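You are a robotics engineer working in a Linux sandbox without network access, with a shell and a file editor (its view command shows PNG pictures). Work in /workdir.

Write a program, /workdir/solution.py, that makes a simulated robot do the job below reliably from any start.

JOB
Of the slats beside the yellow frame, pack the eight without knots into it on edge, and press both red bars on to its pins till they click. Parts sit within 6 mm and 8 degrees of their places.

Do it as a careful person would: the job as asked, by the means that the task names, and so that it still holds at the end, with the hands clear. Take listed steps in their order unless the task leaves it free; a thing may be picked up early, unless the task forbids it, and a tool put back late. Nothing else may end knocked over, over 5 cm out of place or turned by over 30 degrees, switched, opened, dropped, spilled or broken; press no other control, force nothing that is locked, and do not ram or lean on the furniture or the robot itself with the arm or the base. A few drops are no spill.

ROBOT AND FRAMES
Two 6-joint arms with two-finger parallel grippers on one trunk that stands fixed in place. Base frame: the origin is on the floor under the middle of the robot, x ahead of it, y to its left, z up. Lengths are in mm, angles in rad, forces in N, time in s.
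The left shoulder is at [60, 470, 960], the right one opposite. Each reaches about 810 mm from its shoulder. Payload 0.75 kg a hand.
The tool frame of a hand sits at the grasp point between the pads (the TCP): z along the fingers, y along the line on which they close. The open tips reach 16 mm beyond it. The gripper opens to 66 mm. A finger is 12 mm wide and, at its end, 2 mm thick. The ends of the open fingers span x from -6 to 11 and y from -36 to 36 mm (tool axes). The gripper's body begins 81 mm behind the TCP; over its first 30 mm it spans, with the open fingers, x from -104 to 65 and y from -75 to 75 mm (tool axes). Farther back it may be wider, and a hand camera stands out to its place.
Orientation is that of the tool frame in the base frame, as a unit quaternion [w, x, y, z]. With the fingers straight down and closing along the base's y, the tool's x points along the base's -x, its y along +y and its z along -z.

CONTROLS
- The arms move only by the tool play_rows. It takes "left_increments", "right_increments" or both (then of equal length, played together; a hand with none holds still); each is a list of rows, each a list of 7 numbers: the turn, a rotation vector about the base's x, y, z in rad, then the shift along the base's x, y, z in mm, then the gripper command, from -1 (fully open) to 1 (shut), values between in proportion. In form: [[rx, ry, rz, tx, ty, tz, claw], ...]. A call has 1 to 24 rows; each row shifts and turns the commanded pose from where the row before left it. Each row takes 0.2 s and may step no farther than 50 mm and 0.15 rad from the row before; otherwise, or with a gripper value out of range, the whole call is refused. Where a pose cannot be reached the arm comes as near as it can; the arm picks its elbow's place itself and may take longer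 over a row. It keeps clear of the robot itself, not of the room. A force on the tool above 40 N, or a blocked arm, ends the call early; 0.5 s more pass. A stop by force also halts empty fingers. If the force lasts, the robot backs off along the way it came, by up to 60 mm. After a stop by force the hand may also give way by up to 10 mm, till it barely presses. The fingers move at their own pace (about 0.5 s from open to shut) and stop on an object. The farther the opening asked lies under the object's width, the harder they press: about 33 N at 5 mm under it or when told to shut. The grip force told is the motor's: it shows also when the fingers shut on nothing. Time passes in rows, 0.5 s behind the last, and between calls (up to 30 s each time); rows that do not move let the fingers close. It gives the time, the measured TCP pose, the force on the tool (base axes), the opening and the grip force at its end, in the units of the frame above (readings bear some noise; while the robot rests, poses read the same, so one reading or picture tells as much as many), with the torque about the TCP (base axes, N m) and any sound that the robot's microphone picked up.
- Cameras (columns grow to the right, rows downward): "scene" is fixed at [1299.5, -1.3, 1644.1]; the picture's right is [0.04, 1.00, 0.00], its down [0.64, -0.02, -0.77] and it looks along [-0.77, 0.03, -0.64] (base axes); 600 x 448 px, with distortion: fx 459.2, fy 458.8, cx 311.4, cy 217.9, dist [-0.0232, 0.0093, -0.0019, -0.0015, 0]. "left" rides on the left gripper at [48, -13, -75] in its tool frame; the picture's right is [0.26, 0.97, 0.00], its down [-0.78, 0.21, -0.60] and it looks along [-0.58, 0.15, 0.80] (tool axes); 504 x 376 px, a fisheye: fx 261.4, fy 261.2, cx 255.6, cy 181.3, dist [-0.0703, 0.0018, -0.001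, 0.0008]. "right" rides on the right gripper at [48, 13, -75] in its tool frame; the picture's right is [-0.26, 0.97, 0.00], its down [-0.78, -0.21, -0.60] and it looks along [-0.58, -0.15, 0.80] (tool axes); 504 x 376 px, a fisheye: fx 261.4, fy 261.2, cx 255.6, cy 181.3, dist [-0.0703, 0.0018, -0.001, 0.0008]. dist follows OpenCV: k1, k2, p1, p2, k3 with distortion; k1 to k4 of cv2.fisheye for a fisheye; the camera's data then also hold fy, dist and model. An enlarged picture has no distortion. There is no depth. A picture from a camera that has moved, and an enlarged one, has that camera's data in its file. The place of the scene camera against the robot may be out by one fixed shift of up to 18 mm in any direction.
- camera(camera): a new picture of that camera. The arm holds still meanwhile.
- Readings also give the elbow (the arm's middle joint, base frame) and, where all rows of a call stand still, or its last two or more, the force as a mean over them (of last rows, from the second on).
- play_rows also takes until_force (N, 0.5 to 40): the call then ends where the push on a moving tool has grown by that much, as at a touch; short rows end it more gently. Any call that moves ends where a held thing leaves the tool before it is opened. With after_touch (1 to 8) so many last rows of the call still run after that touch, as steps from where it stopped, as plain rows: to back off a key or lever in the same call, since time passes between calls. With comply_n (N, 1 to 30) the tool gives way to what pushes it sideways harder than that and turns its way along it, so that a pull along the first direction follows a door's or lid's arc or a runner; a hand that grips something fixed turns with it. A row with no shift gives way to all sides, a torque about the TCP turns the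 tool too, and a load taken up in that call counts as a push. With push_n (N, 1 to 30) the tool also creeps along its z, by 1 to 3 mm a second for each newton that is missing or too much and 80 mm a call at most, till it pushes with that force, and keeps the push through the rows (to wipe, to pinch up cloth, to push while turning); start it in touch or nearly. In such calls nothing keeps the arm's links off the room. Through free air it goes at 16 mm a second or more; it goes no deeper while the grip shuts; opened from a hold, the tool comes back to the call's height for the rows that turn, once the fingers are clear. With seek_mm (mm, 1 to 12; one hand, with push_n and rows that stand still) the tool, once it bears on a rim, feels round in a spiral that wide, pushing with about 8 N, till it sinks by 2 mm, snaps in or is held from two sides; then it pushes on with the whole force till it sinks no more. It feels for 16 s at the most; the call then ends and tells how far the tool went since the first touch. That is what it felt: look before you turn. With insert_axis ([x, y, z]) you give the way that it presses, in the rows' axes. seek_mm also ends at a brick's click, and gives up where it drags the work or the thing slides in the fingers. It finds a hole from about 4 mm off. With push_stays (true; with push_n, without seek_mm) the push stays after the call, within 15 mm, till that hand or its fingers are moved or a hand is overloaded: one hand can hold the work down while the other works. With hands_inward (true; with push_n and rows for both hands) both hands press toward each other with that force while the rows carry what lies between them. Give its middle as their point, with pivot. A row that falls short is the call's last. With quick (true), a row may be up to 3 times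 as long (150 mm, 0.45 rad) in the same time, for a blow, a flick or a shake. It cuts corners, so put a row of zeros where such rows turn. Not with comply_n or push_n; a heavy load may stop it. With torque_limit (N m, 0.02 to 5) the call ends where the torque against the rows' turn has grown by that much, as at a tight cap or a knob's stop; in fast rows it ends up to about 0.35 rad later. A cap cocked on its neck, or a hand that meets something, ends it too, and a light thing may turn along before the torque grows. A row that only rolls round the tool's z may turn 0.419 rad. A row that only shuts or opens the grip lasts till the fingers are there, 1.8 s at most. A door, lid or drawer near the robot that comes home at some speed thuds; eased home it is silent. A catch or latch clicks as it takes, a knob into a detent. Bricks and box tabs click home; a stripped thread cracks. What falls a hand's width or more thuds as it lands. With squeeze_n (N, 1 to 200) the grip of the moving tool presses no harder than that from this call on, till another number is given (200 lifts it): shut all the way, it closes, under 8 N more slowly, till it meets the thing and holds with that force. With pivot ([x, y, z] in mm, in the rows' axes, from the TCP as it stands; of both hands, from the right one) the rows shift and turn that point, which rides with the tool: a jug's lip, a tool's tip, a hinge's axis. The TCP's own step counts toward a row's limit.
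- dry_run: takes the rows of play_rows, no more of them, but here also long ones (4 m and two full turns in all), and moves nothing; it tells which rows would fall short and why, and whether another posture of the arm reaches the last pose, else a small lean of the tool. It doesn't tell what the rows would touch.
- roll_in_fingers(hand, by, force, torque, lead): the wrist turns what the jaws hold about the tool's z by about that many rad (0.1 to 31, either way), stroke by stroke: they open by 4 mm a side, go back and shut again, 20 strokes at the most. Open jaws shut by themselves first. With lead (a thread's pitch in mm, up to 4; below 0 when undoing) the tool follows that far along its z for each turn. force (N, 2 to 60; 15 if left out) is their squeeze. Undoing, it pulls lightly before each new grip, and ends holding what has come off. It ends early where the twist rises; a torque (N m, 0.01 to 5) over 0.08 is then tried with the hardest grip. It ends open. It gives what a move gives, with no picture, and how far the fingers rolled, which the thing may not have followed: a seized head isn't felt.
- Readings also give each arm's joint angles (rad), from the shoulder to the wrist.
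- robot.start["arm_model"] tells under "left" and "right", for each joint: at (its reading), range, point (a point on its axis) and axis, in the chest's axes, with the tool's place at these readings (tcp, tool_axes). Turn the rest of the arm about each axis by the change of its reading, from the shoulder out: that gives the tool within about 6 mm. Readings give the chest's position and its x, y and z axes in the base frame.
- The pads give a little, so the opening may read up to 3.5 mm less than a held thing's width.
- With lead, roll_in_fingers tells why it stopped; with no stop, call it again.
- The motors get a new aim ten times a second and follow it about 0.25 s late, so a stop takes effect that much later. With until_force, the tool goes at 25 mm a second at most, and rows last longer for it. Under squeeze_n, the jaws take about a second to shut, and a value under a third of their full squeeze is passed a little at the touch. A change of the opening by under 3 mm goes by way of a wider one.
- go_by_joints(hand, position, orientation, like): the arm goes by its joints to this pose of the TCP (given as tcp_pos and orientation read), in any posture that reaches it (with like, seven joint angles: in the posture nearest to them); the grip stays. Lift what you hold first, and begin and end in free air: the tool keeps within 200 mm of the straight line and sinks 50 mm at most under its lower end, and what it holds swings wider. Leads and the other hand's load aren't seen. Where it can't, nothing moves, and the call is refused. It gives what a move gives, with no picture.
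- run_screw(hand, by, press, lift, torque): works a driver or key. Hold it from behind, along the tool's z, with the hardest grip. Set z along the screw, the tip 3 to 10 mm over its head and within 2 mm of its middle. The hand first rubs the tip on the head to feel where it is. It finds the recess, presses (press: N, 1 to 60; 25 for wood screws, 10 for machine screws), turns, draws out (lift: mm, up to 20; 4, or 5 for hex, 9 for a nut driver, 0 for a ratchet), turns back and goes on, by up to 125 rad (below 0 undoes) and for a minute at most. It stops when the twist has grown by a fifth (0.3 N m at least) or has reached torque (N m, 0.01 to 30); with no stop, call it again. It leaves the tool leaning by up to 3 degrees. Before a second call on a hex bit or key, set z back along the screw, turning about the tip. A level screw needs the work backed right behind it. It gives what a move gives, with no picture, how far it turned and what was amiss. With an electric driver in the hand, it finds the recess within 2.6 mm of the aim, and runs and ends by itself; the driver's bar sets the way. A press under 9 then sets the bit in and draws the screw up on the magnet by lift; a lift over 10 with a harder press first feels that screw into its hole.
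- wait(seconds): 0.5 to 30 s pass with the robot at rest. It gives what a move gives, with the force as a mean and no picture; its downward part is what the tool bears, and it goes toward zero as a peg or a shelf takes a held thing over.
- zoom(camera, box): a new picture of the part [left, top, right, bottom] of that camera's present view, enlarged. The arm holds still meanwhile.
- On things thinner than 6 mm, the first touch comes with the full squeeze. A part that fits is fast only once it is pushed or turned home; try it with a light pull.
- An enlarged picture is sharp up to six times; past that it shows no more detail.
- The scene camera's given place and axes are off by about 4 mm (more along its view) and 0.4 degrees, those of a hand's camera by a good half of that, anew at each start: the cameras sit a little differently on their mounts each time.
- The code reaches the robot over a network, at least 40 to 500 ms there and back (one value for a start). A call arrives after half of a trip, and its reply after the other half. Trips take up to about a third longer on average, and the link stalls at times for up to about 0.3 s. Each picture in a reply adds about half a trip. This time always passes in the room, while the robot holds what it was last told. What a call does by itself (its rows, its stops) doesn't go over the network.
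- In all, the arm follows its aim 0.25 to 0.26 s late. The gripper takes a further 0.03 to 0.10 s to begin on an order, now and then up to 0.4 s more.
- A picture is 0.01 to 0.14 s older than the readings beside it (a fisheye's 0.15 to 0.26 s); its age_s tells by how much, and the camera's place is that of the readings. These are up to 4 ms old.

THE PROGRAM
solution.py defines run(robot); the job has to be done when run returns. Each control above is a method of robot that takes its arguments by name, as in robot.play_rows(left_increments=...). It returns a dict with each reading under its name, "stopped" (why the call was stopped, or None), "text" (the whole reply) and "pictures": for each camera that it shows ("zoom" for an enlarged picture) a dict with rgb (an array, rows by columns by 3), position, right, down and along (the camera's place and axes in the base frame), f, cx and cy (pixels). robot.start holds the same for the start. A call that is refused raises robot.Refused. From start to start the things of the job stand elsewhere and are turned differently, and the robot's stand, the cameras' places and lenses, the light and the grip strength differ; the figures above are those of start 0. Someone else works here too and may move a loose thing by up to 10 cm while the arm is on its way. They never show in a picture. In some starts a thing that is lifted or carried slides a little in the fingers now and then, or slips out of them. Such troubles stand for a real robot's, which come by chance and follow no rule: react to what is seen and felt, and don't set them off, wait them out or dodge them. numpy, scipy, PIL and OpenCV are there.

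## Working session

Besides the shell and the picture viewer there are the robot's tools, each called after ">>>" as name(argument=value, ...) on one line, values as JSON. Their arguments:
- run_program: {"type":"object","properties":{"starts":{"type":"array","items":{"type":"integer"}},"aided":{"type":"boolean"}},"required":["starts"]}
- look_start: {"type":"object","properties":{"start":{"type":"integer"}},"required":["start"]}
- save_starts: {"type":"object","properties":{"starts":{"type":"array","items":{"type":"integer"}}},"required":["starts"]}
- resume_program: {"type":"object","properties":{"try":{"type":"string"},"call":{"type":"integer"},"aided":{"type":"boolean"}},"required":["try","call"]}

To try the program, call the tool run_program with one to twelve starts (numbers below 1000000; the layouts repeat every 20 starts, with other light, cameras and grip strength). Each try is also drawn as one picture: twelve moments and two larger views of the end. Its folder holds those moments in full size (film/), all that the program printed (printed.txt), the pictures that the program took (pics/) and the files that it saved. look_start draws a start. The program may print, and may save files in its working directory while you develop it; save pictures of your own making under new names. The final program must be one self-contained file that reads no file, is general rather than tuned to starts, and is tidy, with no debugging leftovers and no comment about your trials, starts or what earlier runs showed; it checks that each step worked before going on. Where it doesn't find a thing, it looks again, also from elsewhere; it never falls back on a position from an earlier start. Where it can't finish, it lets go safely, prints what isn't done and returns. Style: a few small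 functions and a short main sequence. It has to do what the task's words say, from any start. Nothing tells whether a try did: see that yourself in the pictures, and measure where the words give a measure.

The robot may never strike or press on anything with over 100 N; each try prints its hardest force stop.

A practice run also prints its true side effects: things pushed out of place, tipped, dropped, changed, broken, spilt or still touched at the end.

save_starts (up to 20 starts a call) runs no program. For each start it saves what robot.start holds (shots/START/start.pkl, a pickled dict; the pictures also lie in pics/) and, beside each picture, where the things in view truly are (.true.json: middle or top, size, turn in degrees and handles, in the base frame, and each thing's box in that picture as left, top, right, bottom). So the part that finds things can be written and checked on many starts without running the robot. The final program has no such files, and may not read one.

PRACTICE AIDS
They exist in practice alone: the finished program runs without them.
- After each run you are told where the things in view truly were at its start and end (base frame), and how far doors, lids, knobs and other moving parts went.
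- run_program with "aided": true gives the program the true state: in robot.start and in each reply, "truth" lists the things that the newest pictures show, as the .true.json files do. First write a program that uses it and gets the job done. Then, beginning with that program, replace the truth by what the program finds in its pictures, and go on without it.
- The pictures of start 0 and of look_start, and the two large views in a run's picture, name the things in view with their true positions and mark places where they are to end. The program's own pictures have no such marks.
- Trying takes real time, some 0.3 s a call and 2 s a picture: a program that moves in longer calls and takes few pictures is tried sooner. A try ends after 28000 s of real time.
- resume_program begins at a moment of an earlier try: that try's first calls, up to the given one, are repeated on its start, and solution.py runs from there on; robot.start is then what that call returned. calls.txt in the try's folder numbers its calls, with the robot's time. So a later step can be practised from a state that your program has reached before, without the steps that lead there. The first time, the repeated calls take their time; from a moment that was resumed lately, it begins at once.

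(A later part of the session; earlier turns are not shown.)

```bash
cd /workdir && cat build.sh && cat src/10_geom.py src/20_parts.py
```

```text
#!/bin/bash
# build.sh final | dev [extra.py [state.pkl]]
cd /workdir
cat src/*.py > solution.py
[ "$1" = final ] && exit
cat dev/hooks.py >> solution.py
[ -n "$3" ] && python -c "import zlib,base64;print('STATE=',base64.b64encode(zlib.compress(open('$3','rb').read())))" >> solution.py
[ -n "$2" ] && cat "$2" >> solution.py
python -m py_compile solution.py
import functools
import itertools

import cv2
import numpy as np
from numpy.linalg import inv, norm
from scipy.linalg import block_diag
from scipy.spatial.transform import Rotation


# ---------------------------------------------------------------- poses (4 x 4 matrices, mm and rad)

def rx(a):
    return np.array([[1, 0, 0], [0, np.cos(a), -np.sin(a)], [0, np.sin(a), np.cos(a)]])


def ry(a):
    return np.array([[np.cos(a), 0, np.sin(a)], [0, 1, 0], [-np.sin(a), 0, np.cos(a)]])


def rz(a):
    return np.array([[np.cos(a), -np.sin(a), 0], [np.sin(a), np.cos(a), 0], [0, 0, 1]])


def pose(position=(0, 0, 0), axes=np.eye(3)):
    T = np.zeros((*np.broadcast_shapes(np.shape(position)[:-1], np.shape(axes)[:-2]), 4, 4))
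    T[..., :3, :3], T[..., :3, 3], T[..., 3, 3] = axes, position, 1
    return T


def apply(T, points):
    return np.asarray(points) @ T[:3, :3].T + T[:3, 3]


def nudged(T, step):
    """T turned about its own origin by step[:3] and shifted by step[3:], both in the outer axes."""
    return pose(T[:3, 3] + step[3:], cv2.Rodrigues(np.array(step[:3], float))[0] @ T[:3, :3])


def shifted(T, shift):
    return pose(shift) @ T


def step_between(A, B):
    return np.r_[Rotation.from_matrix(B[:3, :3] @ A[:3, :3].T).as_rotvec(), B[:3, 3] - A[:3, 3]]


def heading(T):
    return np.arctan2(T[1, 0], T[0, 0])


def spread(turn, shift):
    """A covariance for step_between() from standard deviations, one number or three for each half."""
    return np.diag(np.r_[np.broadcast_to(turn, 3), np.broadcast_to(shift, 3)] ** 2.0)


class Trouble(Exception):
    """A step did not work."""


# ---------------------------------------------------------------- the parts

def yellow(rgb):
    return np.clip(((rgb[..., :2].min(-1) - rgb[..., 2]) / (rgb.sum(-1) + 30) - 0.09) / 0.05, 0, 1)


def red(rgb):
    return np.clip(((rgb[..., 0] - rgb[..., 1:].max(-1)) / (rgb.sum(-1) + 30) - 0.14) / 0.08, 0, 1)


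def wood(rgb):
    warm = (rgb[..., 0] - rgb[..., 2] + np.clip(rgb[..., 0] - 225, 0, 20)) / (rgb.sum(-1) + 30)
    return np.clip(warm / 0.03, 0, 1) * np.clip((rgb[..., 0] - 60) / 30, 0, 1) * (1 - yellow(rgb)) * (1 - red(rgb))


class Solid:
    """A part made of boxes, with its colour and with points along its edges."""

    def __init__(self, boxes, colour):
        self.boxes, self.colour = np.sort(np.array(boxes, float), axis=1), colour
        self.size = np.ptp(self.boxes.reshape(-1, 3), axis=0)
        self.corners = np.array([c for box in self.boxes for c in itertools.product(*box.T)])
        rows = []
        for box, axis, u, v in itertools.product(self.boxes, range(3), (0, 1), (0, 1)):
            along, a, b = np.roll(np.eye(3), -axis, axis=0)
            count = max(1, int(np.ptp(box @ along) / 3.5))
            for t in (np.arange(count) + 0.5) / count:
                point = (box[0] + t * (box[1] - box[0])) * along + box[u] * a + box[v] * b
                rows.append([point, along, (2 * u - 1) * a + (2 * v - 1) * b])
        self.edges = np.array(rows).transpose(1, 0, 2)

    def hit(self, eye, points, until=np.inf):
        """Which rays from the eye through these points meet the solid (before until, 1 being the point)."""
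        t = (self.boxes[None] - eye) / (points - eye + 1e-9)[:, None, None]
        enter, leave = t.min(2).max(-1), t.max(2).min(-1)
        return ((enter < leave) & (leave > 0) & (enter < until)).any(1)

    def distance(self, points):
        """How near these points come to the solid; below zero where one is inside."""
        beyond = np.maximum(self.boxes[:, 0] - points[:, None], points[:, None] - self.boxes[:, 1])
        return (norm(np.maximum(beyond, 0), axis=-1) + np.minimum(beyond.max(-1), 0)).min()

    def outline(self, eye):
        """Points of the outline as seen from the eye, its direction there and its outward normal."""
        points, along, outward = self.edges
        normal = np.cross(points - eye, along)
        normal *= (np.sign((normal * outward).sum(1)) / (norm(normal, axis=1) + 1e-9))[:, None]
        keep = ~self.hit(eye, points + 1.2 * normal) & self.hit(eye, points - 0.3 * normal)
        return points[keep], along[keep], normal[keep]


def block(length, width, height, colour):
    half = np.array([length, width, height]) / 2
    return Solid([[-half, half]], colour)


# Slats and bars have their origin in the middle. The frame has it on the table, with x along the packed slats.
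SLAT, BAR = block(220, 50, 15, wood), block(164, 24, 16, red)
BED, GAP, POST_TOP, PIN_TOP, PIN_X = 15, 124, 66, 80, 68
FRAME = Solid([box for s in (1, -1) for box in (
    [[s * 56.5, -78, 0], [s * 80, 78, BED]],
    [[-114, s * 38, 0], [114, s * 62, 5]],
    [[s * 114, -62, 0], [s * 117, 62, 29.5]],
    [[58.3, s * 62.2, BED], [77.7, s * 78, POST_TOP]],
    [[-58.3, s * 62.2, BED], [-77.7, s * 78, POST_TOP]])], yellow)
PINS = Solid([[[x - 4, y - 4, POST_TOP], [x + 4, y + 4, PIN_TOP]] for x in (-PIN_X, PIN_X) for y in (-70, 70)], None)
FOOTPRINT = Solid([[[-117, -62, -20], [117, 62, 40]], [[-80, -78, -20], [80, 78, 40]]], None)


@functools.cache
def hand_shape(opening, fingers_only=False):
    """The room that a hand takes up, in its tool frame: body, camera, block, and the fingers as stepped wedges."""
    boxes = [] if fingers_only else [[[-35, -75, -112], [35, 75, -81]], [[-35, -45, -200], [35, 45, -112]],
                                     [[35, -36, -115], [68, 36, -72]], [[-104, -22, -140], [-35, 22, -98]]]
    for side, back in itertools.product((1, -1), np.arange(0, 90, 10)):
        wide, thick = min(7 + 0.36 * back, 32), min(3 + 0.3 * back, 25)
        boxes.append([[-wide, side * opening / 2, 16 - back], [wide, side * (opening / 2 + thick), 6 - back]])
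    return Solid(boxes, None)


def clearance(solid, T, other, place):
    """The distance between two solids at these poses."""
    between = inv(place) @ T
    return min(other.distance(apply(between, solid.edges[0][::3])),
               solid.distance(apply(inv(between), other.edges[0][::3])))


def overlaps(solid, T, others):
    """Whether a solid at this pose reaches well into one of the others, given as (solid, pose)."""
    core = apply(T, (solid.edges[0] - 5 * solid.edges[2])[::3] * [0.95, 1, 1])
    return any(other.distance(apply(inv(place), core)) < 0 for other, place in others)


def same_spot(A, B):
    return norm(A[:3, 3] - B[:3, 3]) < 12


def shapes(parts):
    return [(part.solid, part.place()) for part in parts]


class Part:
    """A solid with its pose and the doubt in it: in the room, or in the frame of what holds it."""

    def __init__(self, solid, T, doubt, holder=None):
        self.solid, self.pose, self.doubt, self.holder, self.knots = solid, T, doubt, holder, 0

    def place(self, trial={}):
        T = nudged(self.pose, trial[self]) if self in trial else self.pose
        return self.holder.place(trial) @ T if self.holder else T

    def corners(self):
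        return apply(self.place(), self.solid.corners)

    def correct(self, step):
        self.pose = nudged(self.pose, step)

    def drift(self):
        """The doubt that is added before each look: a part slides between the pads or on what bears it."""
        if self.holder and not isinstance(self.holder, Part):
            return spread([0.002, 0.04, 0.002], [2, 0.1, 2])
        return spread([0.0005, 0.0005, 0.02], [2, 2, 0.1])
```

```bash
cd /workdir && cat src/30_vision.py
```

```text
# ---------------------------------------------------------------- pictures

CONTRAST = np.array([[0.15, 0.15, 0.15], [0.6, 0, -0.6], [0.35, -0.7, 0.35]]).T


class View:
    """A picture with its camera's data."""

    def __init__(self, picture):
        self.data, self.rgb = picture, picture["rgb"].astype(np.float32)
        axes = np.array([picture["right"], picture["down"], picture["along"]], float).T
        self.pose = pose(picture["position"], Rotation.from_matrix(axes).as_matrix())

    def pixels(self, points):
        """Where points, given in the camera's frame, show."""
        d, k = self.data, self.data.get("dist")
        if d.get("model") == "fisheye":
            r = norm(points[..., :2], axis=-1, keepdims=True) + 1e-9
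            t = np.arctan2(r, points[..., 2:])
            xy = points[..., :2] / r * t * np.polyval([*k[::-1], 1], t * t)
        else:
            xy = points[..., :2] / np.maximum(points[..., 2:], 1)
            if k is not None:
                q = np.minimum((xy * xy).sum(-1, keepdims=True), 2)
                xy = xy * (1 + k[0] * q + k[1] * q * q + 2 * (xy @ [k[3], k[2]])[..., None]) + q * [k[3], k[2]]
        return xy * [d["f"], d.get("fy", d["f"])] + [d["cx"], d["cy"]]

    def project(self, points):
        return self.pixels(apply(inv(self.pose), points))

    def colours(self, uv):
        uv = uv.astype(np.float32)
        return cv2.remap(self.rgb, uv[..., 0], uv[..., 1], cv2.INTER_LINEAR)

    def shows(self, uv, margin=0):
        return ((uv > margin) & (uv < np.array(self.rgb.shape[1::-1]) - 1 - margin)).all(-1)

    def off_centre(self, points):
        uv = self.project(points)
        return np.where(self.shows(uv), norm(uv / self.rgb.shape[1::-1] - 0.5, axis=-1), np.inf)


def in_sight(eye, points, hidden_by):
    """Which points none of these solids, given as (solid, pose), hides from the eye."""
    free = np.ones(len(points), bool)
    for solid, place in hidden_by:
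        free &= ~solid.hit(apply(inv(place), eye), apply(inv(place), points), 1)
    return free


def match_outline(view, solid, T, reach, hidden_by):
    """Looks for the outline of a solid, expected at T in the camera's frame, up to reach pixels to both sides.

    Gives the outline's points that are in sight, the picture's normals there and the edge found for each (or nan).
    """
    eye = inv(T)[:3, 3]
    points, along, normal = solid.outline(eye)
    uv = view.pixels(apply(T, points))
    keep = view.shows(uv, 4)
    keep &= in_sight(eye, points + 2 * normal, hidden_by) & in_sight(eye, points - 2 * normal, hidden_by)
    points, along, normal, uv = points[keep], along[keep], normal[keep], uv[keep]
    if not len(points):
        return points, uv, uv
    tangent = view.pixels(apply(T, points + along)) - uv
    tangent /= norm(tangent, axis=1, keepdims=True) + 1e-9
    across = tangent[:, ::-1] * [1, -1]
    across *= np.sign(((view.pixels(apply(T, points + normal)) - uv) * across).sum(1, keepdims=True))
    steps = np.arange(-reach - 3, reach + 3.1, 0.5)
    line = uv[:, None] + steps[:, None] * across[:, None]
    rgb = sum(view.colours(line + s * tangent[:, None]) for s in (-1.5, 0, 1.5)) / 3
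    slope = norm((rgb[:, 8:-4] - rgb[:, 4:-8]) @ CONTRAST, axis=-1)
    inside, outside = solid.colour(rgb[:, :-12]), solid.colour(rgb[:, 12:])
    peak = (slope >= np.roll(slope, 1, 1)) & (slope >= np.roll(slope, -1, 1))
    valid = (rgb[:, 12:].max(-1) > 8) & peak
    score = valid * np.minimum(slope, 40) * inside * (1 - 0.6 * outside) * np.exp(-0.5 * (steps[6:-6] / reach) ** 2)
    row, best = np.arange(len(uv)), score[:, 1:-1].argmax(1) + 1
    a, b, c = (slope[row, best + i] for i in (-1, 0, 1))
    offset = steps[6:-6][best] + 0.25 * np.clip((c - a) / (2 * b - a - c + 1e-6), -1, 1)
    offset[score[row, best] < 2] = np.nan
    clear = view.colours(uv[None] - 2 * across[None])[0].max(-1) > 60
    keep = clear | np.isfinite(offset)
    return points[keep], across[keep], (uv + offset[:, None] * across)[keep]


def fit(sights, covariance, reach):
    """Finds the unknowns x (expected: zero) that lay the outlines of solids on the edges in pictures.

    A sight is (view, solid, place, hidden_by): place(x) is the solid's pose in the camera's frame, hidden_by lists
    (solid, pose in the first one's frame). Gives x, its covariance and, for each sight, the outline's points in
    sight and which of them lie on an edge.
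    """
    x, prior = np.zeros(len(covariance)), inv(covariance)
    probes = np.diag(np.sqrt(np.diag(covariance))) * 0.01
    for reach in np.geomspace(reach, 2.5, int(3 + 2.5 * np.log(reach / 2.5))):
        rows, found = [], []
        for view, solid, place, hidden_by in sights:
            points, across, edge = match_outline(view, solid, place(x), reach, hidden_by)
            errors = [((edge - view.pixels(apply(place(x + p), points))) * across).sum(1) for p in (0, *probes)]
            rows.append(np.c_[errors[0], (errors[0] - errors[1:]).T / np.diag(probes)])
            found.append((points, np.abs(errors[0]) < 1.3))
        rows = np.vstack(rows)
        rows = rows[np.isfinite(rows[:, 0])]
        error, jacobian, dx = rows[:, 0], rows[:, 1:], 0 * x
        for _ in range(6):
            weight = 1 / (1 + ((error - jacobian @ dx) / (reach / 5)) ** 2) / (1 + reach / 2) ** 2
            information = jacobian.T @ (jacobian * weight[:, None]) + prior
            dx = np.linalg.solve(information, jacobian.T @ (weight * error) - prior @ x)
        x = x + dx
    return x, inv(information), found


def borne_out(solid, found, strictly):
    """Whether enough of a solid's outline lies on edges; strictly, also in each picture and at its two ends."""
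    points, on_edge = (np.concatenate(column) for column in zip(*found))
    groups = [on_edge, on_edge[np.abs(points[:, 0]) > solid.size[0] / 2 - 1], *(some for _, some in found)]
    enough = [group.sum() > 0.45 * len(group) - 6 for group in groups]
    return len(on_edge) > 40 and all(enough) if strictly else enough[0]


def locate(views, solid, T, covariance, reach, hidden_by):
    """The pose of a solid near T, and the share of its outline that was found in the picture that shows it worst.

    The first picture is the scene camera's. A second is from a hand, whose pose may be a little off.
    """
    def sight(index, view):
        def place(x):
            return inv(nudged(view.pose, x[6 * index:][:6]) if index else view.pose) @ nudged(T, x[:6])
        return view, solid, place, [(other, inv(T) @ where) for other, where in hidden_by]

    covariance = block_diag(covariance, *[spread(0.005, 2.5)] * (len(views) - 1))
    x, _, found = fit([sight(*one) for one in enumerate(views)], covariance, reach)
    share = min((on_edge.sum() + 3) / (len(on_edge) + 3) for _, on_edge in found)
    return nudged(T, x[:6]), share * min(1, len(found[-1][1]) / (0.35 * solid.size[0]))


def locate_flat(view, solid, T, hidden_by):
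    """The pose of a part that lies flat near T, and the mean share found of its outline and that of its upper face."""
    face = Solid([solid.boxes[0] * [[1, 1, -0.98], [1, 1, 1]]], solid.colour)
    fits = [locate([view], shape, T, spread([0.002, 0.002, 0.05], [5, 5, 1]), 6, hidden_by) for shape in (solid, face)]
    return max(fits, key=lambda one: one[1])[0], np.mean([share for _, share in fits])


# ---------------------------------------------------------------- top views

def top_view(views, origin, shape, cell):
    """The level plane through origin, x down the rows and y along them, each cell from the view that centres it."""
    grid = origin + cell * np.dstack([*np.indices(shape), np.zeros(shape)])
    off = np.array([view.off_centre(grid) for view in views])
    images = [view.colours(view.project(grid)) for view in views]
    return np.choose(off.argmin(0)[..., None], images) * np.isfinite(off.min(0))[..., None]


def rectangles(image, colour, length, width):
    """Yields (score, row, column, angle) for places where a rectangle of this colour and size (cells) has edges."""
    height, across = image.shape[:2]
    side = int(np.hypot(height, across))
    layers = np.dstack([cv2.GaussianBlur(image, (0, 0), 0.7) @ CONTRAST, colour(image)]).astype(np.float32)
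    best, angles = np.zeros((height, across), np.float32), np.zeros((height, across))
    for angle in np.arange(-90, 90, 1.5):
        turn = cv2.getRotationMatrix2D((across / 2, height / 2), -angle, 1)
        turn[:, 2] += (side - across) / 2, (side - height) / 2
        turned = cv2.warpAffine(layers, turn, (side, side))
        along, over = (np.minimum(sum(np.abs(cv2.Sobel(turned[..., i], -1, *d, scale=0.25)) for i in range(3)), 25)
                       for d in ((1, 0), (0, 1)))
        sides, ends = cv2.blur(along, (2, length)), cv2.blur(over, (width, 2))
        edges = np.abs(np.roll(sides, width // 2, 1) * np.roll(sides, -(width // 2), 1)) ** 0.5 \
            + np.abs(np.roll(ends, length // 2, 0) * np.roll(ends, -(length // 2), 0)) ** 0.5
        inner = (width - 6, length - 6)
        score = (edges - 3 * cv2.blur(along, inner)) * np.clip(cv2.blur(turned[..., 3], inner) * 2.5 - 1.5, 0, 1)
        score = cv2.warpAffine(score, turn, (across, height), flags=cv2.WARP_INVERSE_MAP | cv2.INTER_LINEAR)
        angles[score > best] = np.radians(angle)
        best = np.maximum(best, score)
    while best.max() > 5:
        row, column = np.unravel_index(best.argmax(), best.shape)
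        yield best[row, column], row, column, angles[row, column]
        box = cv2.boxPoints(((float(column), float(row)), (1.6 * width, 1.6 * length), -np.degrees(angles[row, column])))
        cv2.fillConvexPoly(best, box.astype(np.int32), 0)


def guesses(views, corner, shape, solid, roll=0):
    """Yields (score, pose) for where the solid seems to rest, rolled by this angle, on the plane through corner."""
    length, width, height = np.abs(rx(roll)) @ solid.size
    image = top_view(views, corner + [0, 0, height], shape, 2)
    for score, row, column, angle in rectangles(image, solid.colour, int(length / 2), int(width / 2)):
        yield score, pose(corner + [2 * row, 2 * column, height / 2], rz(angle) @ rx(roll))


def stray_guesses(views, solid, spot):
    """Yields poses in which a part may lie near the spot: flat, tilted or on edge, on the table or on something else."""
    for view, height, roll in itertools.product(views, (0, BED, POST_TOP), (0, np.pi / 2)):
        for score, T in itertools.islice(guesses([view], spot + [-190, -190, height], (200, 190), solid, roll), 4):
            for tilt in (0, 0.4, -0.4)[:3 if height == 0 and not roll else 1] if score > 12 else ():
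                yield shifted(T, [0, 0, 20 * abs(tilt)]) @ pose(axes=rx(tilt))


def find_strays(views, solid, starts, table, hidden_by):
    """Yields (merit, part) for the parts that both pictures show near these poses; a tilt counts against one."""
    for start in starts:
        T, share = locate(views, solid, start, spread([0.06, 0.06, 0.05], [5, 5, 6]), 10, hidden_by)
        if share > 0.6 and apply(T, solid.corners)[:, 2].min() > table - 5:
            yield share - 0.2 * np.arccos(min(1, np.abs(T[2, :3]).max())), Part(solid, T, spread([0.1, 0.1, 0.02], 3))


def look_alike(view, one, other):
    """Whether two parts of a kind cover the same place in a picture."""
    ends, others = (view.project(apply(part.pose, [[-80, 0, 0], [80, 0, 0]])) for part in (one, other))
    apart = min(norm(ends - others, axis=1).max(), norm(ends - others[::-1], axis=1).max())
    return one.solid is other.solid and apart < 0.1 * norm(ends[1] - ends[0])


def knottiness(view, T, hidden_by):
    """How much darker than the wood all round it the darkest spot on a slat's upper face is."""
    grid = apply(T, np.dstack([*np.meshgrid(np.arange(-107, 108), np.arange(-22, 23)), np.full((45, 215), 7.5)]))
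    green = cv2.blur(view.colours(view.project(grid))[..., 1], (5, 5))
    free = in_sight(view.pose[:3, 3], grid.reshape(-1, 3), hidden_by).reshape(green.shape)
    inner = cv2.erode(np.pad(free[1:-1, 1:-1], 1).astype(np.uint8), np.ones((1, 7))) > 0
    around = np.where(inner, 255, green)
    for _ in range(45):
        around = np.maximum(green, cv2.erode(around, np.ones((3, 3))))
    return ((around - green) / (around + 1)).max()


def find_frame(view, table, inside):
    """The frame's rough pose in a whole picture of the scene camera: where its outline has yellow inside only."""
    origin, cell = np.array([150, -500, table + 10]), 4
    mask = yellow(top_view([view], origin, (150, 250), cell))
    row, column = np.unravel_index(cv2.blur(mask, (45, 55), borderType=cv2.BORDER_CONSTANT).argmax(), mask.shape)
    centre = origin + [cell * row, cell * column, -10]
    shifts = np.array(list(itertools.product(range(-100, 101, 4), range(-60, 61, 4), [0])))[:, None]
    options = []
    for angle in np.radians(np.arange(-90, 90, 4)):
        T = pose(centre, rz(angle))
        eye = apply(inv(T), view.pose[:3, 3])
        points, _, normal = FRAME.outline(eye)
        some = np.flatnonzero(in_sight(eye, points - 3 * normal, inside))[::3]
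        inner, outer = (yellow(view.colours(view.project(apply(T, (points + s * normal)[some]) + shifts))) for s in (-3, 4))
        score = (inner - outer).mean(1)
        options.append((score.max(), angle, *shifts[score.argmax(), 0]))
    _, angle, *shift = max(options)
    return pose(centre + shift, rz(angle))
```

```bash
cd /workdir && cat src/40_arm.py src/50_bench.py
```

```text
# ---------------------------------------------------------------- an arm

DOWN = np.diag([-1.0, 1, -1])
LIMITS = np.array([[-2.9, -1.75, 0.48, -2.4, 0.2, -3.02], [2.9, 1.2, 2.9, 2.4, 2.17, 3.02]])
SLACK = np.array([0.0015, 0.004, 0.005, 0.005, 0.006, 0.005])
HAND_CORNERS = hand_shape(66).corners


class Arm:
    """An arm with six joints. It knows how far its joints trail their aims and how wrong their readings are.

    Its errors are six offsets of the joints, six of the shoulder's pose and six of the camera's pose on the hand.
    """

    def __init__(self, robot, hand):
        self.robot, self.hand, self.side = robot, hand, 1 if hand == "left" else -1
        model = robot.start["arm_model"][hand]
        shoulder, elbow, wrist = np.array(model["point"])[[1, 3, 5]]
        self.shoulder = pose(shoulder + robot.start["chest position"])
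        self.links = norm([elbow - shoulder, wrist - elbow, model["tcp"] - wrist], axis=1)
        self.bend = np.arccos((elbow - shoulder)[2] / self.links[0]) * np.sign((elbow - shoulder)[0]) - model["at"][1]
        self.clicked = False
        self.read(robot.start)
        self.mount = inv(self.shoulder @ self.forward(self.q)) @ View(robot.start["pictures"][hand]).pose
        self.errors = np.zeros(18)
        self.doubt = block_diag(spread(0.025, 0.025), spread(0.007, 12), spread(0.005, 2.5))
        self.lags = np.array([[3.5, 19, 14.6, 4, 3.9, 2.7], [-3.5, 3.2, 0.4, -3, -2.9, -6.3]]) / 1000
        self.aim, self.rising, self.opening, self.load = None, np.zeros(6, bool), 66, None

    def forward(self, q):
        """The tool's pose in the shoulder's frame."""
        waist, forearm = rz(-self.side * q[0]), ry(q[1] + q[2])
        axes = waist @ forearm @ rz(-self.side * q[3]) @ ry(q[4]) @ rz(-self.side * q[5])
        wrist = waist @ (self.links[0] * ry(q[1] + self.bend)[:, 2] + self.links[1] * forearm[:, 2])
        return pose(wrist + self.links[2] * axes[:, 2], axes)

    def inverse(self, T):
        """The joints for poses in the shoulder's frame; out of reach, the arm is all but stretched toward them."""
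        upper, lower, tool = self.links
        x, y, z = np.moveaxis(T[..., :3, 3] - tool * T[..., :3, 2], -1, 0)
        elbow = np.arccos(np.clip((x * x + y * y + z * z - upper ** 2 - lower ** 2) / (2 * upper * lower), -1, 0.97))
        waist = np.arctan2(y, x)
        lift = np.arctan2(np.hypot(x, y), z) - np.arctan2(lower * np.sin(elbow), upper + lower * np.cos(elbow))
        forearm = Rotation.from_euler("ZY", np.stack([waist, lift + elbow], -1).reshape(-1, 2)).as_matrix()
        wrist = forearm.reshape(*x.shape, 3, 3).swapaxes(-1, -2) @ T[..., :3, :3]
        twist, roll = np.arctan2(wrist[..., 1, 2], wrist[..., 0, 2]), np.arctan2(wrist[..., 2, 1], -wrist[..., 2, 0])
        return np.stack([-self.side * waist, lift - self.bend, elbow + self.bend, -self.side * twist,
                         np.arccos(np.clip(wrist[..., 2, 2], -1, 1)), -self.side * roll], -1)

    def read(self, reply):
        """Takes in a reply and gives its reason for a stop. The tool's position refines the coarse joint angles."""
        q = np.delete(reply[self.hand + "_joint angles"], 2)
        tip = self.forward(q)[:3, 3]
        levers = np.array([self.forward(q + step)[:3, 3] - tip for step in 1e-4 * np.eye(6)]).T / 1e-4
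        self.q = q + np.linalg.pinv(levers) @ (reply[self.hand + "_tcp_pos"] - self.shoulder[:3, 3] - tip)
        self.width = reply[self.hand + "_grip_width"]
        self.clicked |= any(line.startswith("heard") and ("snap" in line or "click" in line)
                            for line in reply.get("text", "").splitlines())
        return reply.get("stopped")

    def place(self, trial={}):
        """Where the tool truly is."""
        errors = self.errors + trial.get(self, 0)
        return nudged(self.shoulder, errors[6:12]) @ self.forward(self.q + errors[:6])

    def camera(self, trial={}):
        return self.place(trial) @ nudged(self.mount, (self.errors + trial.get(self, 0))[12:])

    def correct(self, step):
        self.errors = self.errors + step

    def drift(self):
        return block_diag(spread(0.002, 0.003), spread(0, 0.7), spread(0, 0))

    def joints_for(self, T):
        return self.inverse(inv(nudged(self.shoulder, self.errors[6:12])) @ np.asarray(T)) - self.errors[:6]

    def strain(self, T):
        """How awkward poses are for the arm: about 0 when they are easy, 1 at a limit, and far more beyond it."""
        q = self.joints_for(T)
        margin = np.minimum(q - LIMITS[0], LIMITS[1] - q)
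        return (np.exp(-np.maximum(margin, 0) / [0.2, 0.2, 0.2, 0.2, 0.2, 0.05]) + 100 * (margin < 0)).sum(-1)

    def play(self, rows, **options):
        """Plays rows of turn and shift, and gives the reason why they were stopped, if they were."""
        for first in range(0, len(rows), 24):
            some = [[*map(float, row), 1 - self.opening / 33] for row in rows[first:first + 24]]
            stopped = self.read(self.robot.play_rows(**{self.hand + "_increments": some}, **options))
            if stopped:
                self.aim = None
                return stopped

    def check(self, stopped):
        if self.load and (self.width < 6 or "left the tool" in (stopped or "")):
            self.unload()
            raise Trouble(f"a part slipped out of the {self.hand} hand")
        if stopped:
            raise Trouble(f"the {self.hand} arm was stopped: {stopped}")

    def take_aim(self):
        """Sends the arm to where it is, so that its commanded pose is known."""
        q, T = self.q, self.shoulder @ self.forward(self.q)
        turn = np.roll(Rotation.from_matrix(T[:3, :3]).as_quat(), 1)
        self.check(self.read(self.robot.go_by_joints(hand=self.hand, position=T[:3, 3].tolist(),
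                                                     orientation=turn.tolist(), like=np.insert(q, 2, 0).tolist())))
        self.aim = q

    def follow(self, path):
        """Goes through these joint angles, aiming beyond them by what each joint trails."""
        if self.aim is None:
            self.take_aim()
        rows, at = [], self.q
        for q in path:
            moves = np.abs(q - at) > 0.0005
            self.rising, at = np.where(moves, q > at, self.rising), np.where(moves, q, at)
            lag = np.where(self.rising, self.lags[1], self.lags[0])
            lag[1] += np.sin(q[1] + self.bend) * (0.0047 if self.rising[1] else 0.0247)
            aim = np.where(moves, q - lag, self.aim)
            step = step_between(self.forward(self.aim), self.forward(aim))
            parts = int(max(norm(step[:3]) / 0.145, norm(step[3:]) / 48)) + 1
            rows += [step / parts] * parts
            self.aim = aim
        self.check(self.play(rows + [np.zeros(6)]))

    def line(self, A, B, pace):
        """The joints along the straight way from pose A to pose B, at about pace mm a row."""
        step = step_between(A, B)
        return self.joints_for([nudged(A, share * step) for share in eased(norm(step * [200, 200, 200, 1, 1, 1]) / pace)])

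    def move(self, T, pace=8):
        if self.strain(T) > 100:
            raise Trouble(f"the {self.hand} arm does not reach")
        self.follow(self.line(self.place(), T, pace))

    def learn(self, goal, start):
        """Adjusts the lags of the joints that have made a longer move through free air."""
        far = np.abs(goal - start) > 0.015
        self.lags[self.rising.astype(int), range(6)] += 0.3 * far * np.clip(self.q - goal, -0.006, 0.006)

    def settle(self, T, slack=1.0, pace=8):
        """Moves to a pose, and corrects the joints that have stuck short of it."""
        start, goal, beyond = self.q, self.joints_for(T), 0
        self.move(T, pace)
        self.learn(goal, start)
        for _ in range(4):
            miss = goal - self.q
            wrong = np.abs(miss) > slack * SLACK
            if not wrong.any():
                break
            beyond = wrong * ((miss > 0) == self.rising) * (beyond + 0.7 * miss)
            self.follow([np.where(wrong, goal + beyond, self.q)])

    def raised(self, T, level):
        """T, lifted if need be so that neither the hand nor its load is below this level."""
        corners = [HAND_CORNERS] + ([apply(self.load.pose, self.load.solid.corners)] if self.load else [])
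        return shifted(T, [0, 0, max(0, level - apply(T, np.vstack(corners))[:, 2].min())])

    def travel(self, T, level):
        """Goes straight up to the level, across without sinking below it, and straight down to T.

        On the way across, the joints of the wrist turn evenly and the others keep the load on a straight line.
        """
        if self.strain(T) > 100:
            raise Trouble(f"the {self.hand} arm does not reach")
        A, B = self.raised(self.place(), level), self.raised(T, level)
        start, goal = self.joints_for([A, B])
        middle, across = self.load.pose[:3, 3] if self.load else np.zeros(3), []
        for share in eased(max(norm((goal - start)[:3]) / 0.055, norm((goal - start)[3:]) / 0.09)):
            q, spot = start + share * (goal - start), apply(A + share * (B - A), middle)
            for _ in range(12):
                P = nudged(self.shoulder, self.errors[6:12]) @ self.forward(q + self.errors[:6])
                q[:3] += 0.7 * (self.joints_for(self.raised(shifted(P, spot - apply(P, middle)), level)) - q)[:3]
            across.append(q)
        self.follow([*self.line(self.place(), A, 20), *across, *self.line(B, T, 20)])
        self.learn(self.joints_for(T), start)

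    def press(self, force, **options):
        """Presses straight down with this force."""
        self.play([np.zeros(6)] * 8, push_n=force, insert_axis=[0, 0, -1], **options)
        self.aim = None

    def withdraw(self):
        """Lifts a load straight up or draws the empty hand back, wherever it is aimed."""
        way = [0, 0, 1] if self.load else -self.place()[:3, 2]
        self.play([np.r_[0, 0, 0, way] * 8] * 7)
        self.aim = None

    def unload(self):
        """Notes that the hand is empty. What it held is taken to be where it was last."""
        if self.load and self.load.holder is self:
            self.load.pose, self.load.holder = self.load.place(), None
        self.load = None

    def open(self, opening):
        self.unload()
        self.opening = opening
        self.play([np.zeros(6)])

    def shut(self, width):
        self.opening = 0
        self.play([np.zeros(6)] * 2)
        if not width - 5 < self.width < width + 2:
            raise Trouble(f"the {self.hand} hand shut to {self.width:.0f} mm, not {width:.0f}")

    def take(self, part, grip):
        """Shuts the fingers on a part; grip is the tool's pose in the part's frame."""
        self.shut(span(part.solid, grip))
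        self.load, self.taken_at, part.holder, part.pose = part, self.place(), self, inv(grip)
        part.doubt = spread([0.01, 0.03, 0.01], [2, 0.5, 2])


def eased(count):
    """Shares from 0 to 1 for a move of about so many rows that starts and ends gently."""
    t = np.linspace(0, 1, int(count) + 2 + (count > 1))[1:]
    return t * t * (3 - 2 * t)


# ---------------------------------------------------------------- what is where

KNOTTY = 0.2


class Bench:
    """The arms and the parts, all in the frame of the scene camera's data."""

    def __init__(self, robot):
        self.robot, self.arms = robot, [Arm(robot, "left"), Arm(robot, "right")]
        self.scene = View(robot.start["pictures"]["scene"])
        self.table, self.row, self.placer, self.helper = 800, None, None, None
        self.frame, self.pack, self.current, self.surveyed = None, None, None, False
        self.loose, self.packed, self.clipped, self.rejects = [], [], [], []

    @property
    def level(self):
        """The height above which things are carried."""
        return 15 + max([self.table + PIN_TOP] + [part.corners()[:, 2].max() for part in self.loose])

    @property
    def built(self):
        """The frame and what is in and on it."""
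        return [part for part in (self.frame, self.pack, *self.clipped) if part]

    @property
    def face(self):
        """The y, in the frame, of the pack's face. The pack grows from the far side toward the placer."""
        return self.placer.side * (15 * len(self.packed) - GAP / 2)

    def is_raised(self, part):
        return part.pose[2, 3] > self.table + 12

    def to_do(self):
        """The kind of part that goes into the frame next, and how many of it are still needed."""
        return (SLAT, 8 - len(self.packed)) if len(self.packed) < 8 else (BAR, 2 - len(self.clipped))

    def usable(self):
        solid, count = self.to_do()
        return [part for part in self.loose if part.solid is solid and part.knots < KNOTTY][:count]

    def set_packed(self, slats):
        """Notes which slats stand in the frame; together they are one solid."""
        boxes = [apply(slat.pose, SLAT.boxes[0]) for slat in slats]
        self.packed = slats
        self.pack = Part(Solid(boxes, wood), np.eye(4), spread(0.001, 0.3), self.frame) if slats else None

    def miss(self, part, place):
        """How far a part's corners are at most from this place in the frame, along each of the frame's axes."""
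        return np.abs(apply(inv(self.frame.pose), part.corners()) - apply(place, part.solid.corners)).max(0)

    def zoom(self, points):
        uv, size = self.scene.project(points), self.scene.rgb.shape[1::-1]
        box = np.clip([uv.min(0) - 8, uv.max(0) + 8], 0, size).astype(int)
        return View(self.robot.zoom(camera="scene", box=box.ravel().tolist())["pictures"]["zoom"])

    def park(self, arm):
        """Takes a hand aside; one that holds something goes back to where it took it."""
        aside = pose([330, arm.side * 400, self.table + 230], DOWN)
        arm.travel(arm.raised(arm.taken_at, self.level) if arm.load else aside, self.level)

    def find_frame(self):
        """Finds the frame anew, and with it the height of the table."""
        inside = [(part.solid, part.pose) for part in self.built[1:]]
        rough = find_frame(View(self.robot.camera(camera="scene")["pictures"]["scene"]), self.table, inside)
        view = self.zoom(apply(rough, 1.2 * FRAME.corners))
        doubt = spread([0.005, 0.005, 0.1], [20, 20, 1 if self.frame else 20])
        T, share = locate([view], FRAME, rough, doubt, 14, [(solid, rough @ place) for solid, place in inside])
        if share < 0.45:
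            raise Trouble("the frame is not found")
        self.frame = self.frame or Part(FRAME, T, None)
        self.frame.pose, self.frame.doubt, self.table = T, spread(0.003, 1), T[2, 3]

    def knots(self, view, solid, T):
        """How knotty a part is. A slat that had knots at first keeps them, though they may be covered now."""
        if solid is not SLAT or T[2, 3] > self.table + 18:
            return 0
        seen = knottiness(view, T, [*shapes(self.built + self.loose), (PINS, self.frame.pose)])
        return max([seen] + [one.knots for one in self.rejects if same_spot(one.pose, T)])

    def take_stock(self, views, strays, flat):
        """Lists the loose parts: the best of these strays, and those of the guesses for flat ones that hold true."""
        def view_of(T):
            return min(views, key=lambda view: view.off_centre(T[:3, 3]))

        self.loose = []
        for _, part in sorted(strays, key=lambda stray: -stray[0]):
            if not (overlaps(part.solid, part.pose, shapes(self.built + self.loose))
                    or any(look_alike(self.scene, part, other) for other in self.loose)):
                part.knots = self.knots(view_of(part.pose), part.solid, part.pose)
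                self.loose.append(part)
        for solid, T in flat:
            known = shapes(self.built + self.loose)
            T, share = locate_flat(view_of(T), solid, T, known)
            part = Part(solid, T, spread([0.003, 0.003, 0.01], 1))
            part.knots = self.knots(view_of(T), solid, T)
            if share > (0.4 if part.knots > KNOTTY else 0.72):
                if not overlaps(solid, T, [*known, (FOOTPRINT, self.frame.pose)]):
                    self.loose.append(part)

    def search(self, solid, y):
        """Gives (merit, part) for what a hand's camera and the scene camera both show near y, however it lies."""
        arm, spot = max(self.arms, key=lambda arm: arm.side * y), np.array([self.row, y, self.table])
        posts = [pose(spot, rx(-arm.side * tilt)) @ pose([-130, 0, 260], DOWN) for tilt in (0, 0.15, 0.3, 0.45, 0.6)]
        arm.opening = 66
        arm.travel(next((T for T in posts if arm.strain(T) < 1), posts[-1]), self.level + 40)
        views = [self.zoom(spot + list(itertools.product((-170, 200), (-170, 170), (0, 90)))),
                 View(self.robot.camera(camera=arm.hand)["pictures"][arm.hand])]
        views[1].pose, hidden_by = arm.camera(), [*shapes(self.built), (hand_shape(66, True), arm.place())]
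        self.park(arm)
        starts = [*stray_guesses(views, solid, spot), *([self.current.place()] if self.current else [])]
        return find_strays(views, solid, starts, self.table, hidden_by)

    def find_loose(self, in_doubt):
        """Finds the slats and bars. In doubt, and while some are missing, it searches from where the last one was."""
        centre = self.frame.pose[:3, 3] * [1, 0, 1]
        views = [self.zoom(centre + [[x, y + dy, 15] for x in (-260, 180) for dy in (-150, 150)])
                 for y in range(-650, 651, 260)]
        flat = [(solid, T) for solid in (SLAT, BAR)
                for _, T in guesses(views, centre + [-300, -800, 0], (280, 800), solid)]
        self.row = self.row or np.median([T[0, 3] for _, T in flat[:8]] + [centre[0]])
        flat = [(solid, T) for solid, T in flat if -120 < T[0, 3] - self.row < 220]
        unmoved = [part for part in self.loose + self.rejects if not (part is self.current or self.is_raised(part))]
        strays, lost, (solid, count) = [], self.current.place()[1, 3] if self.current else 0, self.to_do()
        self.take_stock(views, strays, flat)
        for y in lost + np.array(sorted(range(-1300, 1301, 130), key=abs)):
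            if abs(y) < 700 and (in_doubt or len(self.usable()) < count and not any(map(self.is_raised, self.usable()))):
                strays += [(merit, next((one for one in unmoved if same_spot(one.pose, part.pose)), part))
                           for merit, part in self.search(solid, y)]
                self.take_stock(views, strays, flat)
                in_doubt = False
        if not self.current:
            self.rejects = [part for part in self.loose if part.knots > KNOTTY]

    def survey(self, in_doubt):
        """Takes the hands aside and finds the parts. The arm on the frame's side is to place them."""
        for arm in sorted(self.arms, key=lambda arm: bool(arm.load)):
            self.park(arm)
        self.find_frame()
        if not self.placer:
            for arm in self.arms:
                self.calibrate(arm)
            self.helper, self.placer = sorted(self.arms, key=lambda arm: arm.side * self.frame.pose[1, 3])
        if not any(arm.load for arm in self.arms):
            self.find_loose(in_doubt)
            self.surveyed = True

    def look(self, arms, parts, reach=16):
        """Corrects the parts' poses and the arms' errors from the arms' cameras and an enlarged scene picture."""
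        eyes = [(View(self.robot.camera(camera=arm.hand)["pictures"][arm.hand]), arm) for arm in arms]
        eyes.append((self.zoom(np.vstack([part.corners() for part in parts])), None))
        unknowns = list(dict.fromkeys([*parts, *arms, *(part.holder for part in parts if part.holder)]))
        cuts = np.cumsum([len(thing.doubt) for thing in unknowns])[:-1]

        def sight(view, arm, part):
            def place(x):
                trial = dict(zip(unknowns, np.split(x, cuts)))
                return inv(arm.camera(trial) if arm else view.pose) @ part.place(trial)
            others = shapes({*self.built, *parts} - {part})
            others += [(hand_shape(round(one.width), one is arm), one.place()) for one in self.arms]
            return view, part.solid, place, [(solid, inv(part.place()) @ T) for solid, T in others]

        sights = [sight(view, arm, part) for part in parts for view, arm in eyes]
        doubt = block_diag(*(thing.doubt + thing.drift() for thing in unknowns))
        for widen in (1, 2.5):
            x, covariance, found = fit(sights, doubt * widen ** 2, reach * widen)
            if all(borne_out(part.solid, found[i * len(eyes):][:len(eyes)], i == 0) for i, part in enumerate(parts)):
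                break
        else:
            raise Trouble("a part is not where it was expected")
        for thing, index in zip(unknowns, np.split(np.arange(len(x)), cuts)):
            thing.correct(x[index])
            thing.doubt = covariance[np.ix_(index, index)]

    def calibrate(self, arm):
        """Looks at the frame with the hand turned in different ways, which shows the arm's errors."""
        way = self.frame.pose[:3, 3] - arm.shoulder[:3, 3]
        heading = rz(np.arctan2(way[1], way[0]))
        for back, lean, roll, reach in (170, 0.1, 0, 50), (130, 0.5, 1.3, 25), (60, 0.6, 2.5, 25):
            axes = heading @ ry(-lean) @ rz(-arm.side * roll) @ DOWN
            spots = [pose(self.frame.pose[:3, 3] + heading @ [-back - more, 0, 125], axes) for more in range(0, 300, 20)]
            arm.travel(next((T for T in spots if arm.strain(T) < 1), spots[-1]), self.level)
            self.look([arm], [self.frame], reach)
        self.park(arm)
```

```bash
cd /workdir && cat src/60_plan.py
```

```text
# ---------------------------------------------------------------- choosing grips and poses

FACE, EDGE, HALF_TURN = rx(np.pi), rx(np.pi / 2), pose(axes=rz(np.pi))
LEANS = np.radians(np.arange(0, 46, 5))


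def back(distance):
    return pose([0, 0, -distance])


def upper_side(T):
    """The side of a part at this pose that is up."""
    return EDGE if abs(T[2, 1]) > abs(T[2, 2]) else FACE


def grip(solid, side, along, lean, roll=0, depth=None):
    """The tool's pose in a part's frame: the tips go depth deep from this side, and the hand leans toward -x."""
    depth = depth or (20 if side is EDGE else 13.5)
    tip = [along, 0, depth - np.abs(side[:, 2]) @ solid.size / 2 - 6 * np.sin(lean)]
    return pose(axes=side) @ pose(tip, ry(lean) @ rz(roll)) @ back(16)


def middle_grips(solid):
    """(cost, grip) for the grips with which a part goes into its place."""
    return [(0.6 * lean, grip(solid, EDGE if solid is SLAT else FACE, 8 * np.sin(lean), lean)) for lean in LEANS]


def second_grip(solid, first, grips):
    """The cost and the best of these grips for a second hand, which has to keep clear of the first."""
    hand, options = hand_shape(span(solid, first) + 12), []
    for cost, G in grips:
        room = clearance(hand, first, hand_shape(span(solid, G) + 20), G)
        options.append((cost + (4 / room if room > 10 else 110 - room), G))
    return min(options, key=lambda option: option[0])


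def end_grips(solid, side, then):
    """(cost, grip) for grips from this side near an end, with the cost of one of the grips that then follow."""
    options, costs = [], {0.4: 0.6, 0.5: 0.15, 0.66: 0.2, 0.8: 0.24, 0.9: 0.6}
    for share, lean, roll in itertools.product(costs, LEANS[::3], (0, np.pi)):
        G = grip(solid, side, -share * solid.size[0] / 2, lean, roll)
        if not (roll and lean > 0.3):
            options.append((costs[share] + 0.4 * lean + 0.1 * roll + second_grip(solid, HALF_TURN @ G, then)[0], G))
    return options


def span(solid, G):
    """How wide a part is between the fingers."""
    return np.abs(G[:3, 1]) @ solid.size


def rate(arm, places, grips):
    """The least cost of holding a part at each of these places, also lifted off them, and the index of that grip."""
    tools = np.asarray(places)[..., None, :, :] @ [G for _, G in grips]
    costs = [cost for cost, _ in grips] + arm.strain(tools) + 0.5 * arm.strain(shifted(tools, [0, 0, 85]))
    return costs.min(-1), costs.argmin(-1)


def crowding(bench, opening, T, parts=()):
    """The cost of how near a hand at this pose comes to the frame and to these parts."""
    around = [(FRAME, bench.frame.pose), (PINS, bench.frame.pose), *((part.solid, part.place()) for part in parts)]
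    room = min([8] + [clearance(hand_shape(opening), T, *one) for one in around if norm(one[1][:3, 3] - T[:3, 3]) < 300])
    return 0.2 * (8 - room) + 2 * max(0, 1 - room)


def plan_pick(bench, arm, part, grips):
    """The cost of the best way to pick a part up; the part's pose, turned end for end if need be; and the grip."""
    others, options = [one for one in bench.loose + bench.built[1:] if one is not part], []
    side = upper_side(part.pose)
    for T, (cost, G) in itertools.product((part.pose, part.pose @ pose(axes=side @ rz(np.pi) @ side.T)), grips):
        cost = rate(arm, T, [(cost, G)])[0]
        options.append((cost + (cost < 100 and crowding(bench, span(part.solid, G) + 9, T @ G, others)), T, G))
    return min(options, key=lambda option: option[0])


def plan_meeting(bench, giver, taker, G, goal):
    """The cost and the pose of the giver's load that suit both arms best, low over the table and beside the frame."""
    part, area = giver.load, np.array([[bench.row + 10, -230], [bench.row + 60, 230]])
    grips = {giver: inv(part.pose), taker: G}
    corners = np.vstack([part.solid.corners, *(apply(T, HAND_CORNERS[::2]) for T in grips.values())])
    random = np.random.default_rng(0)
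    turns, spots = Rotation.random(6000, random), random.uniform(*area, (6000, 2))
    for width in (0.2, 0.1, 0.04, 0):
        axes = turns.as_matrix()
        height = -(axes[:, 2] @ corners.T).min(1)
        places = pose(np.c_[spots, bench.level + height], axes)
        across = bench.placer.side * (inv(bench.frame.pose) @ places)[:, 1] @ np.c_[part.solid.corners, np.ones(8)].T
        costs = 0.015 * height + 0.006 * np.maximum(across.max(1) + 170, 0)
        costs += sum(arm.strain(places @ T) + 0.3 * arm.strain(places @ T @ back(70)) for arm, T in grips.items())
        for arm, T in [(giver, part.place()), (taker, goal)][:1 + (taker is bench.placer)]:
            costs += 0.3 * norm(arm.joints_for(places @ grips[arm]) - arm.joints_for(T @ grips[arm]), axis=1)
        best = np.repeat(np.argsort(costs)[:20], 75)
        turns = Rotation.from_rotvec(random.normal(0, width, (len(best), 3))) * turns[best]
        spots = np.clip(spots[best] + random.normal(0, 150 * width, (len(best), 2)), *area)
    return costs.min(), places[costs.argmin()]


def next_slot(bench, gap, height=0, tilt=0):
    """A slat's pose in the frame, at a gap from the pack's face and with its top tilted away from it."""
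    side = bench.placer.side
    axes = rx(np.pi / 2 - side * tilt)
    return pose([0, bench.face + side * gap, BED + height] + axes @ [0, 25, -side * 7.5], axes)


def pushers(side):
    """(cost, tool pose) for shut fingers that push with their tips, at the origin, away from the given side."""
    return [(0.3 * abs(lean), pose([30 * np.sin(lean), 0, 0], rx(-0.4 * side) @ ry(-lean) @ DOWN) @ back(16))
            for lean in LEANS - 0.35]


def seat(side, x):
    """A bar's pose in the frame, with its -x end to the given side."""
    return pose([x, 0, POST_TOP + 8], rz(-side * np.pi / 2))


def plan_frame(bench, arm):
    """Where the frame should stand so that the arm reaches the places that are left in it; None if it may stay."""
    steps = np.array(list(itertools.product(np.arange(-0.2, 0.21, 0.1), range(0, -81, -20), range(0, 141, 20))))
    places = pose(bench.frame.pose[:3, 3] + steps[:, [1, 2, 2]] * [1, arm.side, 0],
                  [rz(turn) @ bench.frame.pose[:3, :3] for turn in steps[:, 0]])
    costs = 0.004 * norm(steps * [150, 1, 1], axis=1) + (2.5 if bench.packed else 0.7) * (np.abs(steps).max(1) > 1e-6)
    costs += rate(arm, places @ next_slot(bench, 0), middle_grips(SLAT))[0]
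    costs += rate(arm, places @ seat(arm.side, PIN_X + 12), middle_grips(BAR))[0]
    for index in np.argsort(costs):
        T = places[index]
        if np.abs(steps[index]).max() < 1e-6:
            return None
        if T[0, 3] > bench.row - 22 and all(clearance(FRAME, T, part.solid, part.pose) > 15 for part in bench.loose):
            return T


def plan_rest(bench, arm):
    """The tool's pose that sets its load down on a free spot in the row of parts."""
    part, options, around = arm.load, [], shapes(bench.loose) + [(FOOTPRINT, bench.frame.pose)]
    for y, turn, roll in itertools.product(range(-600, 601, 10), (0, np.pi), np.arange(4) * np.pi / 2):
        T = arm.raised(pose([bench.row, y, 0], rz(turn) @ rx(roll)) @ inv(part.pose), bench.table + 1)
        cost = arm.strain(T) + arm.strain(shifted(T, [0, 0, 85])) + 20 * (1 + T[2, 2]) ** 2
        if cost < 20:
            room = min(clearance(part.solid, T @ part.pose, *one) for one in around)
            options.append((cost + 20 / max(room, 0.5) + crowding(bench, arm.width + 10, T, bench.loose), T))
    return min(options, key=lambda option: option[0], default=(0, arm.taken_at))[1]
```

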